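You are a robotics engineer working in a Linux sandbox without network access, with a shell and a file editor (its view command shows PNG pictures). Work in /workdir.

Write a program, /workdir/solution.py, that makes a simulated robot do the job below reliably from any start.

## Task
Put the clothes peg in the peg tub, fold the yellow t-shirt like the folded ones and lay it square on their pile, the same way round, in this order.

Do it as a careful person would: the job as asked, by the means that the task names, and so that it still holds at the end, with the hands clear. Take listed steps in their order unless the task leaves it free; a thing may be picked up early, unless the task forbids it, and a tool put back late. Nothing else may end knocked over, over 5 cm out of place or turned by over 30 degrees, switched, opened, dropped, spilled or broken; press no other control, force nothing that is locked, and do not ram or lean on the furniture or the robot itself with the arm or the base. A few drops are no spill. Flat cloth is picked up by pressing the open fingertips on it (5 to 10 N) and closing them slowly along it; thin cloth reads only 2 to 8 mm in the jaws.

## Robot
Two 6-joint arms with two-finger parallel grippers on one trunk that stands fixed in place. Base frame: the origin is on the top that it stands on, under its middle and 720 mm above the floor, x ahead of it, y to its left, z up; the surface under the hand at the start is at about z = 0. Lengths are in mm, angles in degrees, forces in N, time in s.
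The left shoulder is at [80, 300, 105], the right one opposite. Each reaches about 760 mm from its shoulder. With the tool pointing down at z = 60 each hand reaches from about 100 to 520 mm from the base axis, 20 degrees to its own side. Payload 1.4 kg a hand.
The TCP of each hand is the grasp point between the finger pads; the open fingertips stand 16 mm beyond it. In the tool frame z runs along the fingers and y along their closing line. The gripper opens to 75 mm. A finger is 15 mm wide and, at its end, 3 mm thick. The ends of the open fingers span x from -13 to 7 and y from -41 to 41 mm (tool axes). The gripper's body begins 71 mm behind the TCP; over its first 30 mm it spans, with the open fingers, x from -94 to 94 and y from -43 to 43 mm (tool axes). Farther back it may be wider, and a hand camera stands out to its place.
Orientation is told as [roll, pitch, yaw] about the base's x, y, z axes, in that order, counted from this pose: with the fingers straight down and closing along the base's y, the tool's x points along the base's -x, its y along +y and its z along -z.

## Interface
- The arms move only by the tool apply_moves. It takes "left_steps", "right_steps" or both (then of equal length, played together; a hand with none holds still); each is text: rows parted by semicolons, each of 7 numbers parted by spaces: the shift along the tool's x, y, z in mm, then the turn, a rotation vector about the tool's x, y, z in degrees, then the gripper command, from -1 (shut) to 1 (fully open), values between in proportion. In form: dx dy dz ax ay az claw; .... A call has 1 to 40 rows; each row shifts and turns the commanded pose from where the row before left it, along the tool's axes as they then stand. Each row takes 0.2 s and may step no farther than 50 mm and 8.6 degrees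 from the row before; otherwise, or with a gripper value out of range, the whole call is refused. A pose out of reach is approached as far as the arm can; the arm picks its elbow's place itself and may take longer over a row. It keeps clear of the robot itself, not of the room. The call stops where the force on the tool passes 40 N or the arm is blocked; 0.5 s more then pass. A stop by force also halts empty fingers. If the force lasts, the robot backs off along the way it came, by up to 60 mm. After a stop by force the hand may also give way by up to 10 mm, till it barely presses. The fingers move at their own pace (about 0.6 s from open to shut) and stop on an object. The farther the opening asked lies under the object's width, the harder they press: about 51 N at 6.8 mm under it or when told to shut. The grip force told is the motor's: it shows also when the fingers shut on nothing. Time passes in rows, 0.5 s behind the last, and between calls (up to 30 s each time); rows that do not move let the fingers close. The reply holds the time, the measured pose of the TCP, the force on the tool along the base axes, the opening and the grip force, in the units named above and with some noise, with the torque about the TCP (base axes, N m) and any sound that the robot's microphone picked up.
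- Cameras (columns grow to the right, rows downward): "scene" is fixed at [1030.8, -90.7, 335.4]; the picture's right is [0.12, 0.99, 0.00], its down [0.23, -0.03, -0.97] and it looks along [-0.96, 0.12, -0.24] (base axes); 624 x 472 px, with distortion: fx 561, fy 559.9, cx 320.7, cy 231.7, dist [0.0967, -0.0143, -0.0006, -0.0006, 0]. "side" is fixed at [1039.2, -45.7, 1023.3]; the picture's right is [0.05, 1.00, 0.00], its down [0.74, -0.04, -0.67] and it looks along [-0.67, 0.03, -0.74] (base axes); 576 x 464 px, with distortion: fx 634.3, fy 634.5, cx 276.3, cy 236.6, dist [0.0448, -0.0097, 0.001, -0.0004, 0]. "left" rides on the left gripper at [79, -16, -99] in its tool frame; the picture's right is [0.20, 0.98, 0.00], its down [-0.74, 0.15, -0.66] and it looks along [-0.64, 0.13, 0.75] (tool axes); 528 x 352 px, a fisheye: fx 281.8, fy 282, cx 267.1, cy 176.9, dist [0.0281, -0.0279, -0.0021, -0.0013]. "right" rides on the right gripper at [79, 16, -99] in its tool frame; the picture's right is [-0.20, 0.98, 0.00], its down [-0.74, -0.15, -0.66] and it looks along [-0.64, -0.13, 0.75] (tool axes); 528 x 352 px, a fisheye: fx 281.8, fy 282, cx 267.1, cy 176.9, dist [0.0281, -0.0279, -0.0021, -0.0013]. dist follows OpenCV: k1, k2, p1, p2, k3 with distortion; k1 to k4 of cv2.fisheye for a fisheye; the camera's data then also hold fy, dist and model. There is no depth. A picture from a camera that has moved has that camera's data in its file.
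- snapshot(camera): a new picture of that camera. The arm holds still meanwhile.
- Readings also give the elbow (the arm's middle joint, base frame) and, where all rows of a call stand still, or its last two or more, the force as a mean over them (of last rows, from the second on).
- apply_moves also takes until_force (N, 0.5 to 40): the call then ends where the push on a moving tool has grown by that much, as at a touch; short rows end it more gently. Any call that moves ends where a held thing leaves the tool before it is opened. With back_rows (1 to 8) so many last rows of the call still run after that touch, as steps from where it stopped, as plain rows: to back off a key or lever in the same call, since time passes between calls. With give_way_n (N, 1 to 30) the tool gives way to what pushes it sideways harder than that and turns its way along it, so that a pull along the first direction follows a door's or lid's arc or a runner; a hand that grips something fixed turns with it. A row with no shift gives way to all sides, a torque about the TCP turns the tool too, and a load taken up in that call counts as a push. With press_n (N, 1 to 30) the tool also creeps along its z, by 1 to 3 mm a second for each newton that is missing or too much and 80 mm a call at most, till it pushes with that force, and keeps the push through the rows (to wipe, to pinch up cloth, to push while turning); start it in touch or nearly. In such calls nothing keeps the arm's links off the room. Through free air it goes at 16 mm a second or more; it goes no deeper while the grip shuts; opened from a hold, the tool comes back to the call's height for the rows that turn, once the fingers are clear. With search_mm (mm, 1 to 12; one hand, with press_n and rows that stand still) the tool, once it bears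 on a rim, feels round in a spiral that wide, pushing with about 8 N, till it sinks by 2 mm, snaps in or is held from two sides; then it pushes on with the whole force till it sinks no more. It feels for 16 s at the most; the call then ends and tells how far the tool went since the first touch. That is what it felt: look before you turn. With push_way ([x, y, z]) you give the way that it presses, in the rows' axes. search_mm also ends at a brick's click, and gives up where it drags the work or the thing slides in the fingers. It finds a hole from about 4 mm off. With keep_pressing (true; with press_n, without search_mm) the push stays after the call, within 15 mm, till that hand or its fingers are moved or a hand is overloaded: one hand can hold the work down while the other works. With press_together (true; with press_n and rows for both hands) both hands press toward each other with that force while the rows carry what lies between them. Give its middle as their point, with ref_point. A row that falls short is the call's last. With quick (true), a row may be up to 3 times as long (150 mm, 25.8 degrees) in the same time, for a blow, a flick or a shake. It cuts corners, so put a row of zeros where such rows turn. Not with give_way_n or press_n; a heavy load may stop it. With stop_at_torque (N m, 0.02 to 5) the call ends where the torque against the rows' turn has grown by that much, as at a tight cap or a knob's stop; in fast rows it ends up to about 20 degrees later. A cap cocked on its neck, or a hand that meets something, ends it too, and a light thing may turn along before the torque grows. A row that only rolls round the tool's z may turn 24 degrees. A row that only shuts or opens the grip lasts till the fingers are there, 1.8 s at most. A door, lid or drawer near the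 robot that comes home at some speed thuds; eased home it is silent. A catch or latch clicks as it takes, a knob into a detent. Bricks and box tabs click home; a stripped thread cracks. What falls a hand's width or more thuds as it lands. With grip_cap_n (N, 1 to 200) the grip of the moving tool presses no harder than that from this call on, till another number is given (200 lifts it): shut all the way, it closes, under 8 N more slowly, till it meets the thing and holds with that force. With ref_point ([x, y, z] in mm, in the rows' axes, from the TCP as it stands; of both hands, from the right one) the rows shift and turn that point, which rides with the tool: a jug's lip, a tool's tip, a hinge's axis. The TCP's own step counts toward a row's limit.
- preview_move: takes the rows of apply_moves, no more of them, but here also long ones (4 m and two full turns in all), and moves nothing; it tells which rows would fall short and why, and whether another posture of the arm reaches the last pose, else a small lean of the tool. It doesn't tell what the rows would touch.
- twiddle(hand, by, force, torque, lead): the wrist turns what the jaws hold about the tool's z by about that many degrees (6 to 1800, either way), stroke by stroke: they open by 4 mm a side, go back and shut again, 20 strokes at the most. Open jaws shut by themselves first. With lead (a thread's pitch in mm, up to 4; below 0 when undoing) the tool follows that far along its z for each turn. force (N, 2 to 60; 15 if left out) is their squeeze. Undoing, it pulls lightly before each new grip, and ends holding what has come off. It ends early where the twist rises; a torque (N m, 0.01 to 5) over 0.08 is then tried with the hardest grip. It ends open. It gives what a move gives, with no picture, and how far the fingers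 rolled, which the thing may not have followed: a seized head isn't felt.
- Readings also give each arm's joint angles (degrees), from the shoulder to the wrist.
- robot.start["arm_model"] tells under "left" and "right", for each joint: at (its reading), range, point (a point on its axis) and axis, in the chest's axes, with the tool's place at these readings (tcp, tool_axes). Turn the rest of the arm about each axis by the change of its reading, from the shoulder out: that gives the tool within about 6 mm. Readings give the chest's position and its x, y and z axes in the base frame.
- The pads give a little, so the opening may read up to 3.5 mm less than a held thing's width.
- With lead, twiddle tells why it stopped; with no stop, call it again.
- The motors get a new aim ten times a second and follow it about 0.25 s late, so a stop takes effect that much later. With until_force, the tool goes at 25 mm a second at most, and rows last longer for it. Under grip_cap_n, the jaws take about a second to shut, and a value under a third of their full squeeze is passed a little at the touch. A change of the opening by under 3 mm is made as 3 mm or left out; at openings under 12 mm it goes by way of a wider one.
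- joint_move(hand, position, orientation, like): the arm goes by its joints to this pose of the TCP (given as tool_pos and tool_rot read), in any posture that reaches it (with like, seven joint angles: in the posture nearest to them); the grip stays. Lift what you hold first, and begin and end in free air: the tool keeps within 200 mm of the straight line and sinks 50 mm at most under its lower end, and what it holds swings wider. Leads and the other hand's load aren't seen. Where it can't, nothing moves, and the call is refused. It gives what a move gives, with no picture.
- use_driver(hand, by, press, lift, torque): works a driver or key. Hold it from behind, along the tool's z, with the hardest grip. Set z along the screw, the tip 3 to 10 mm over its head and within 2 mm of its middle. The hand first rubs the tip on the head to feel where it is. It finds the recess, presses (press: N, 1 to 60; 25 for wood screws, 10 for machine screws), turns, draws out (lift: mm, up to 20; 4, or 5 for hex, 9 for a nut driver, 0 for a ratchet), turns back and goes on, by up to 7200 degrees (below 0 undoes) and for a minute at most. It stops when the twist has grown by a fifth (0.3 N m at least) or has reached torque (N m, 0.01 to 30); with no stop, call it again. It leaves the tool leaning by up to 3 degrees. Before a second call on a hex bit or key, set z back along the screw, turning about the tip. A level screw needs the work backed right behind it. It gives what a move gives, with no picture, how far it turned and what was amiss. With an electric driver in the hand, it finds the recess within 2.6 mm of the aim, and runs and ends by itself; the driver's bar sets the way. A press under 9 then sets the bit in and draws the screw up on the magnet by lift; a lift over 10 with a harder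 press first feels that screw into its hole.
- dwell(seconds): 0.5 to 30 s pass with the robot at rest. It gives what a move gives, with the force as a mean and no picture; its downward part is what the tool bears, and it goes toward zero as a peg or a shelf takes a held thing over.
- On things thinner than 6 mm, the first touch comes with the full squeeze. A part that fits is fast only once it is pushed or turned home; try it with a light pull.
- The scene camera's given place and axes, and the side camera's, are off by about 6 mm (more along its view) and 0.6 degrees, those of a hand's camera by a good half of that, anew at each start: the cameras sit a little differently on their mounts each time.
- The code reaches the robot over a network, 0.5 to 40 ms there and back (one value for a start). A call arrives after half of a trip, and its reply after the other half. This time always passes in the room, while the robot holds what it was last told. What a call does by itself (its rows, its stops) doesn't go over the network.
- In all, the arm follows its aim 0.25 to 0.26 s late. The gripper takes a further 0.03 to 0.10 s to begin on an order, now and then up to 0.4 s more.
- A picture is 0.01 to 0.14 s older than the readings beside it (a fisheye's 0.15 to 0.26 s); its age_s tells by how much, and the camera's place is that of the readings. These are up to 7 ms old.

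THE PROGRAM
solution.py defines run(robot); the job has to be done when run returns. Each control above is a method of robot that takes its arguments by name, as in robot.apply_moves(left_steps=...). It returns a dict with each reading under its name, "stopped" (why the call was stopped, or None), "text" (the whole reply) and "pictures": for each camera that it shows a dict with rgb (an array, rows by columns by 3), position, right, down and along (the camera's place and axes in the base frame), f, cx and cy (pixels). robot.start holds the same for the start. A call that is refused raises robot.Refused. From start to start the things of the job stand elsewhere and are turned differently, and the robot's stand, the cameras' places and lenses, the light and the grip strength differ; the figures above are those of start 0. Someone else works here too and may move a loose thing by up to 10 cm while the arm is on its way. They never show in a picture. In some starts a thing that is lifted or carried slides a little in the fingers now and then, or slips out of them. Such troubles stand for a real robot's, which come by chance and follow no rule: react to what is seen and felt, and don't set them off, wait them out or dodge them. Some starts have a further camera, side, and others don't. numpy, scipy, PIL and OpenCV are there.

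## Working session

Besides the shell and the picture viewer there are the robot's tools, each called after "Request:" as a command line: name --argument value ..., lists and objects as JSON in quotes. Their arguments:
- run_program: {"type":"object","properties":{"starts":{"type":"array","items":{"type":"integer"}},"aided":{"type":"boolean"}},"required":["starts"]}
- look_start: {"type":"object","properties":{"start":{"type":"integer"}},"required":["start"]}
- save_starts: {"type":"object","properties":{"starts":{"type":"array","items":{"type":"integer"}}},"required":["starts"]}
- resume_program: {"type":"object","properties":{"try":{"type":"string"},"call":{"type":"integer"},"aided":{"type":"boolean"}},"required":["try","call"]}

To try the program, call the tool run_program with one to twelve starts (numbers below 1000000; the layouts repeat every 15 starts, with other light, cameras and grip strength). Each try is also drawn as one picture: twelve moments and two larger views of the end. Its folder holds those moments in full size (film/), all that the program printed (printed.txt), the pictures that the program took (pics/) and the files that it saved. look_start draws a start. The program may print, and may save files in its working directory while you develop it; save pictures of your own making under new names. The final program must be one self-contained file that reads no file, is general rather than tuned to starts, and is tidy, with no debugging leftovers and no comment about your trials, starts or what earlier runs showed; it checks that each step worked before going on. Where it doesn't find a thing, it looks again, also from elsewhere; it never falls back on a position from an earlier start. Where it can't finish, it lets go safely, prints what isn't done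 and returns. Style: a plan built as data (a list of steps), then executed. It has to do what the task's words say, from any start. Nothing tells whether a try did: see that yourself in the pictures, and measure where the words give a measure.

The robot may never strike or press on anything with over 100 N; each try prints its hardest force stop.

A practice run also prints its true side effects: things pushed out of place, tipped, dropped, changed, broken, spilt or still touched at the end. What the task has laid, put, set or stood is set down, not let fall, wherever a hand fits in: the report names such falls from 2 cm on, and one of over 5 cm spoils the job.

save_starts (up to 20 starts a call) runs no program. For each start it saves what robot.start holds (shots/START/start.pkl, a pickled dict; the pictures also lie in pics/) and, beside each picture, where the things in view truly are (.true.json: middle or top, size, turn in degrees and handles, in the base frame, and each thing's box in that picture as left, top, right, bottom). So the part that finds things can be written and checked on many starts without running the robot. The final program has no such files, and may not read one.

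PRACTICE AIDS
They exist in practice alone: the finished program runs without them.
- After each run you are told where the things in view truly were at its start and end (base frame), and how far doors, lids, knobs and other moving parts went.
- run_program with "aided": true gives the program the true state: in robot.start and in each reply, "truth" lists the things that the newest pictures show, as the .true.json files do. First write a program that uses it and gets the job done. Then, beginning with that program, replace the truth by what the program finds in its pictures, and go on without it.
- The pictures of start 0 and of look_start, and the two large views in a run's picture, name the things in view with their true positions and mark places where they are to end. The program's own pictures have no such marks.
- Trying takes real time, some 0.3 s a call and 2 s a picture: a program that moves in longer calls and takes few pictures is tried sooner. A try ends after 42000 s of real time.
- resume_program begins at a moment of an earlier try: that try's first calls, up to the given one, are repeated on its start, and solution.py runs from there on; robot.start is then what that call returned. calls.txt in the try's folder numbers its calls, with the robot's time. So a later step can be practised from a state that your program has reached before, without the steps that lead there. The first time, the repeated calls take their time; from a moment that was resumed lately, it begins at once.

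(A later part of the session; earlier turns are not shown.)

View /workdir/view/a.png

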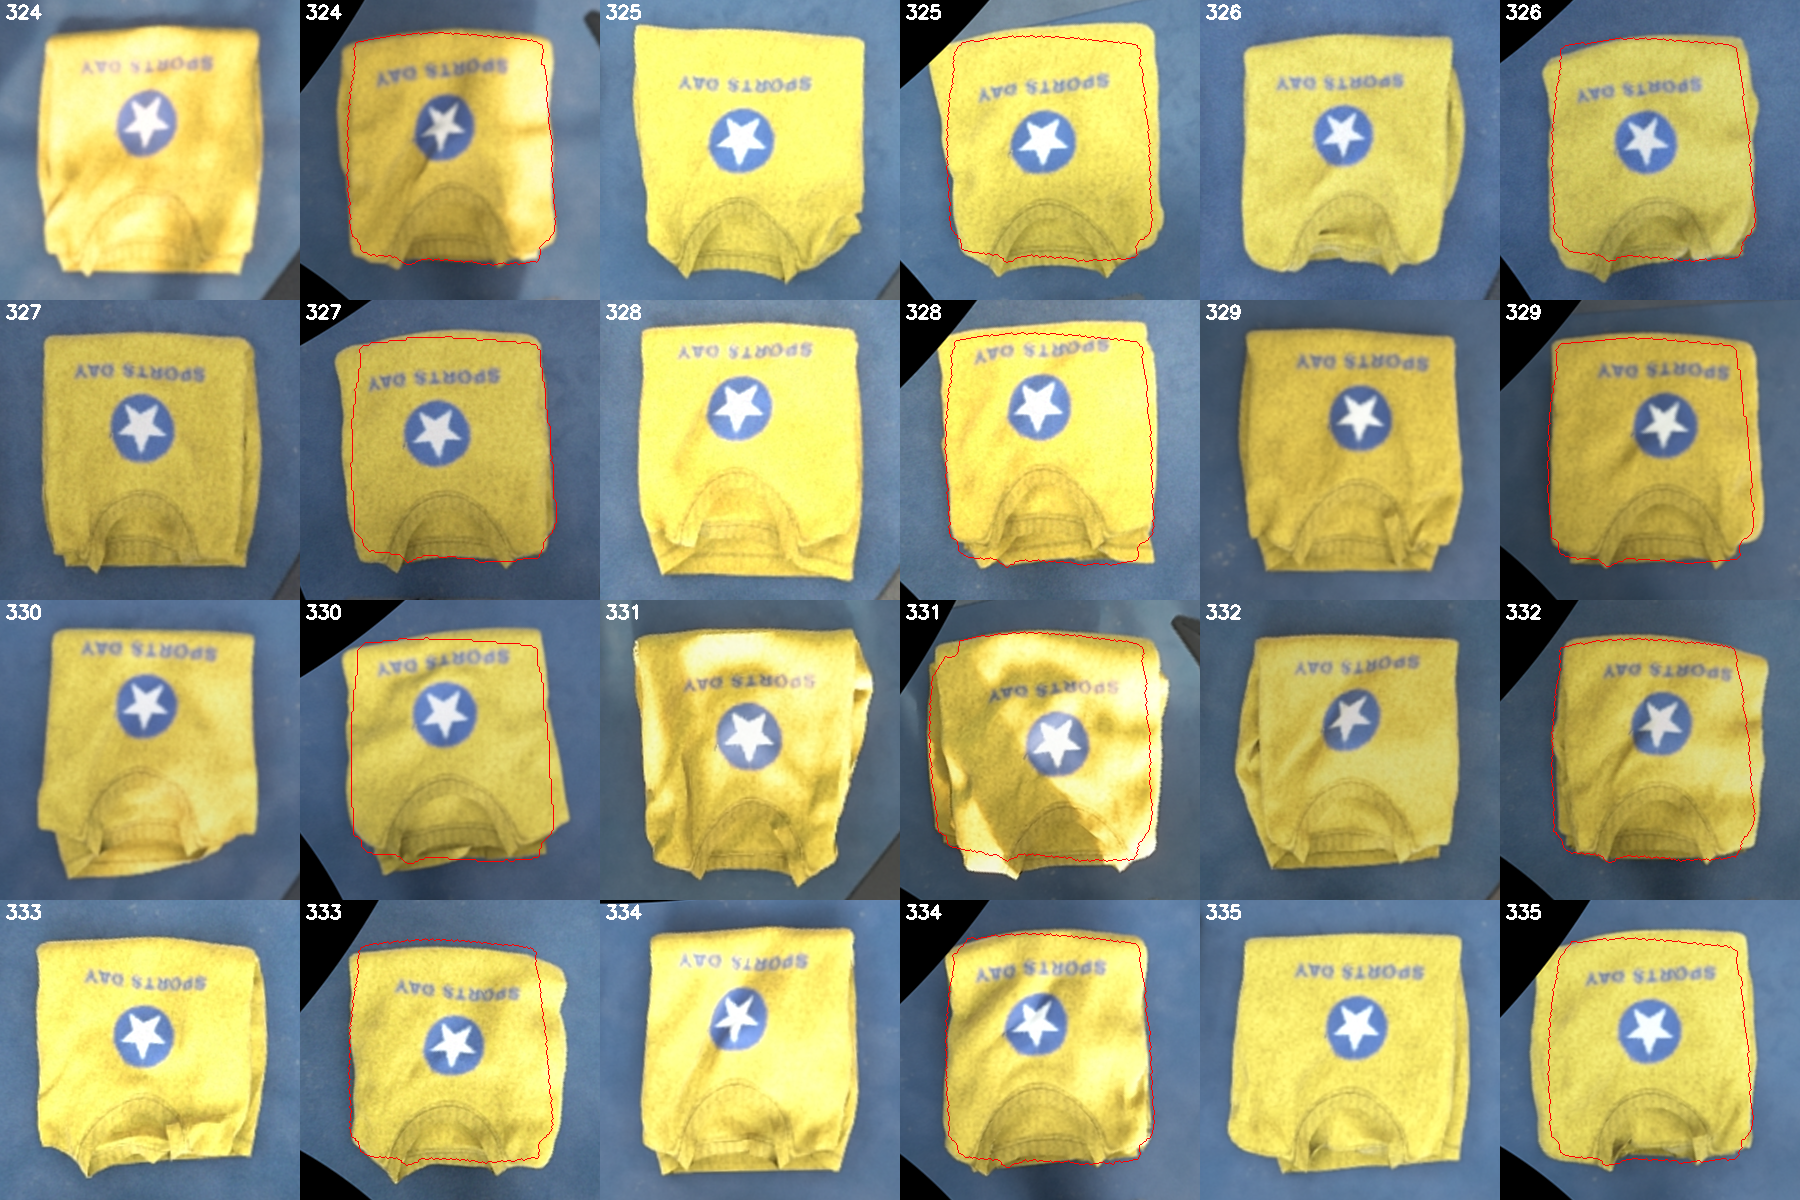

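```bash
cd /workdir && timeout 60 python3 dev/plainv.py 093
```

```text
(no output)
```

View /workdir/view/a.png

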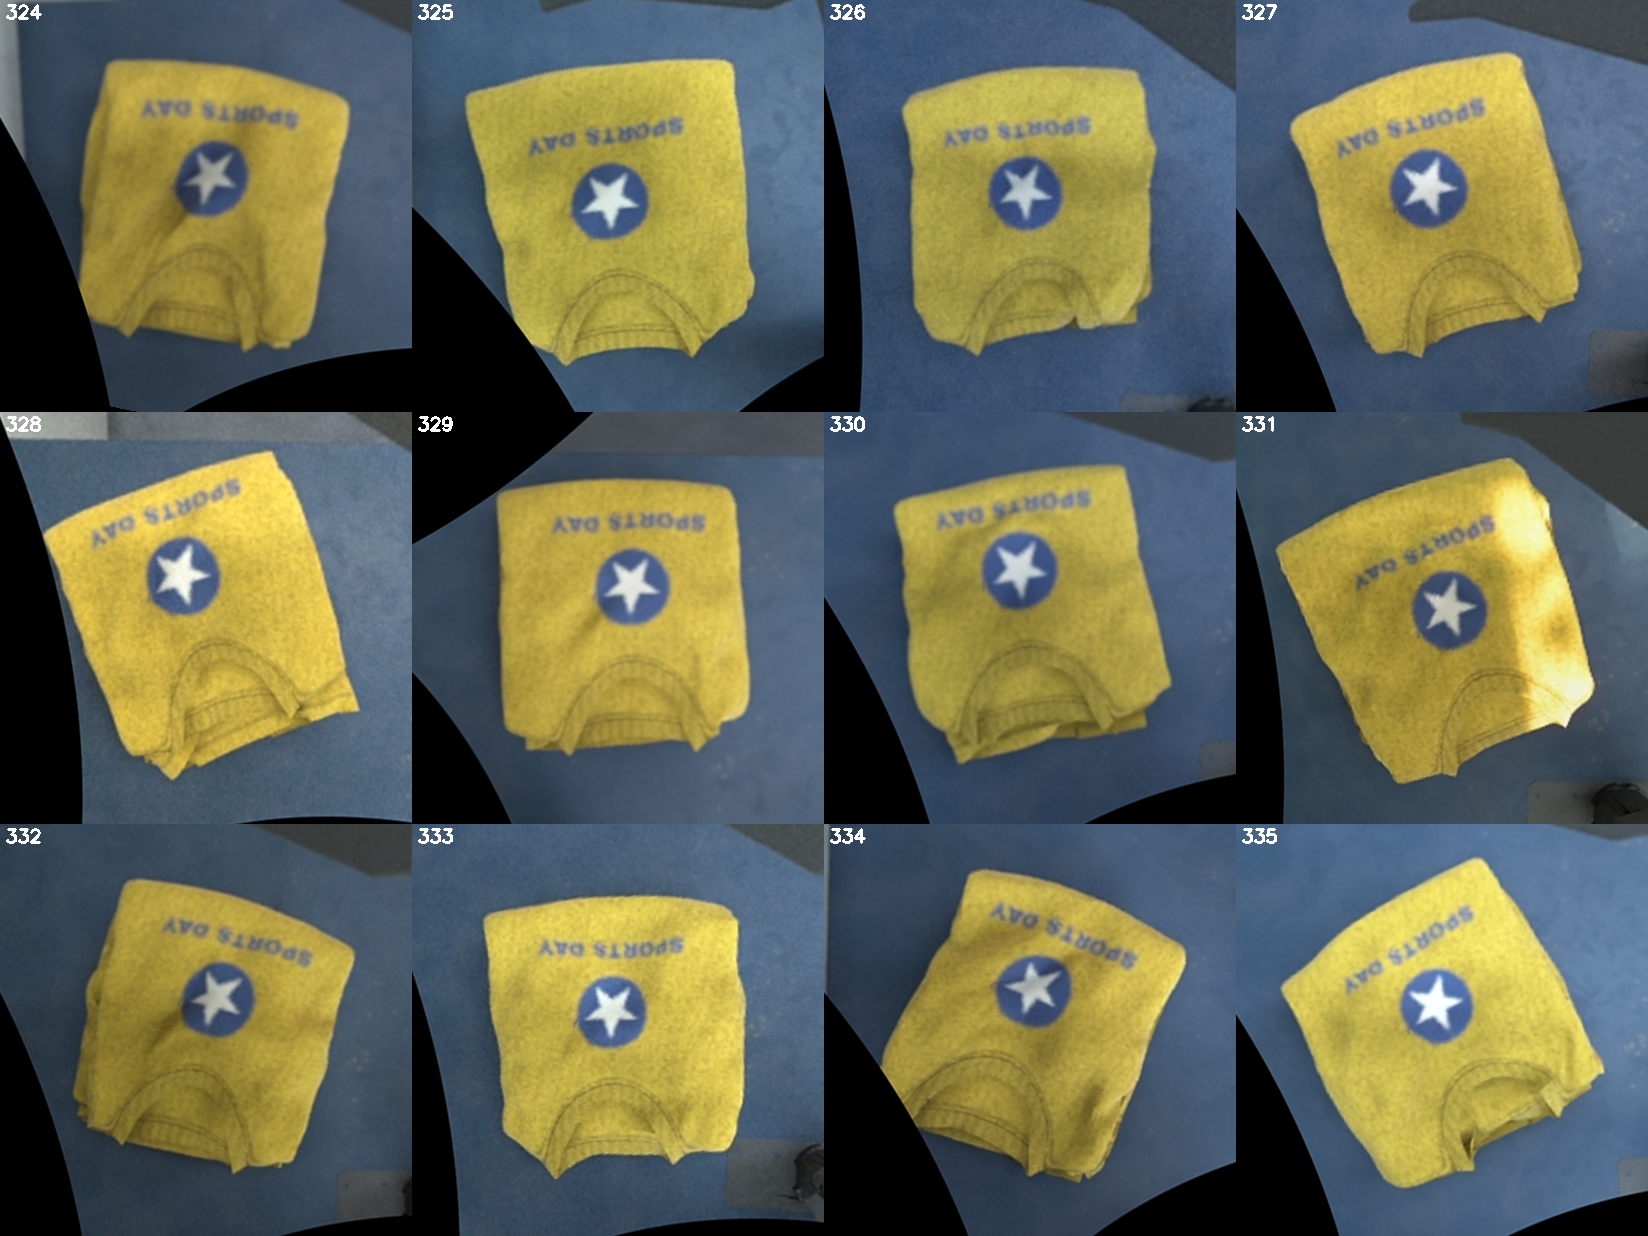

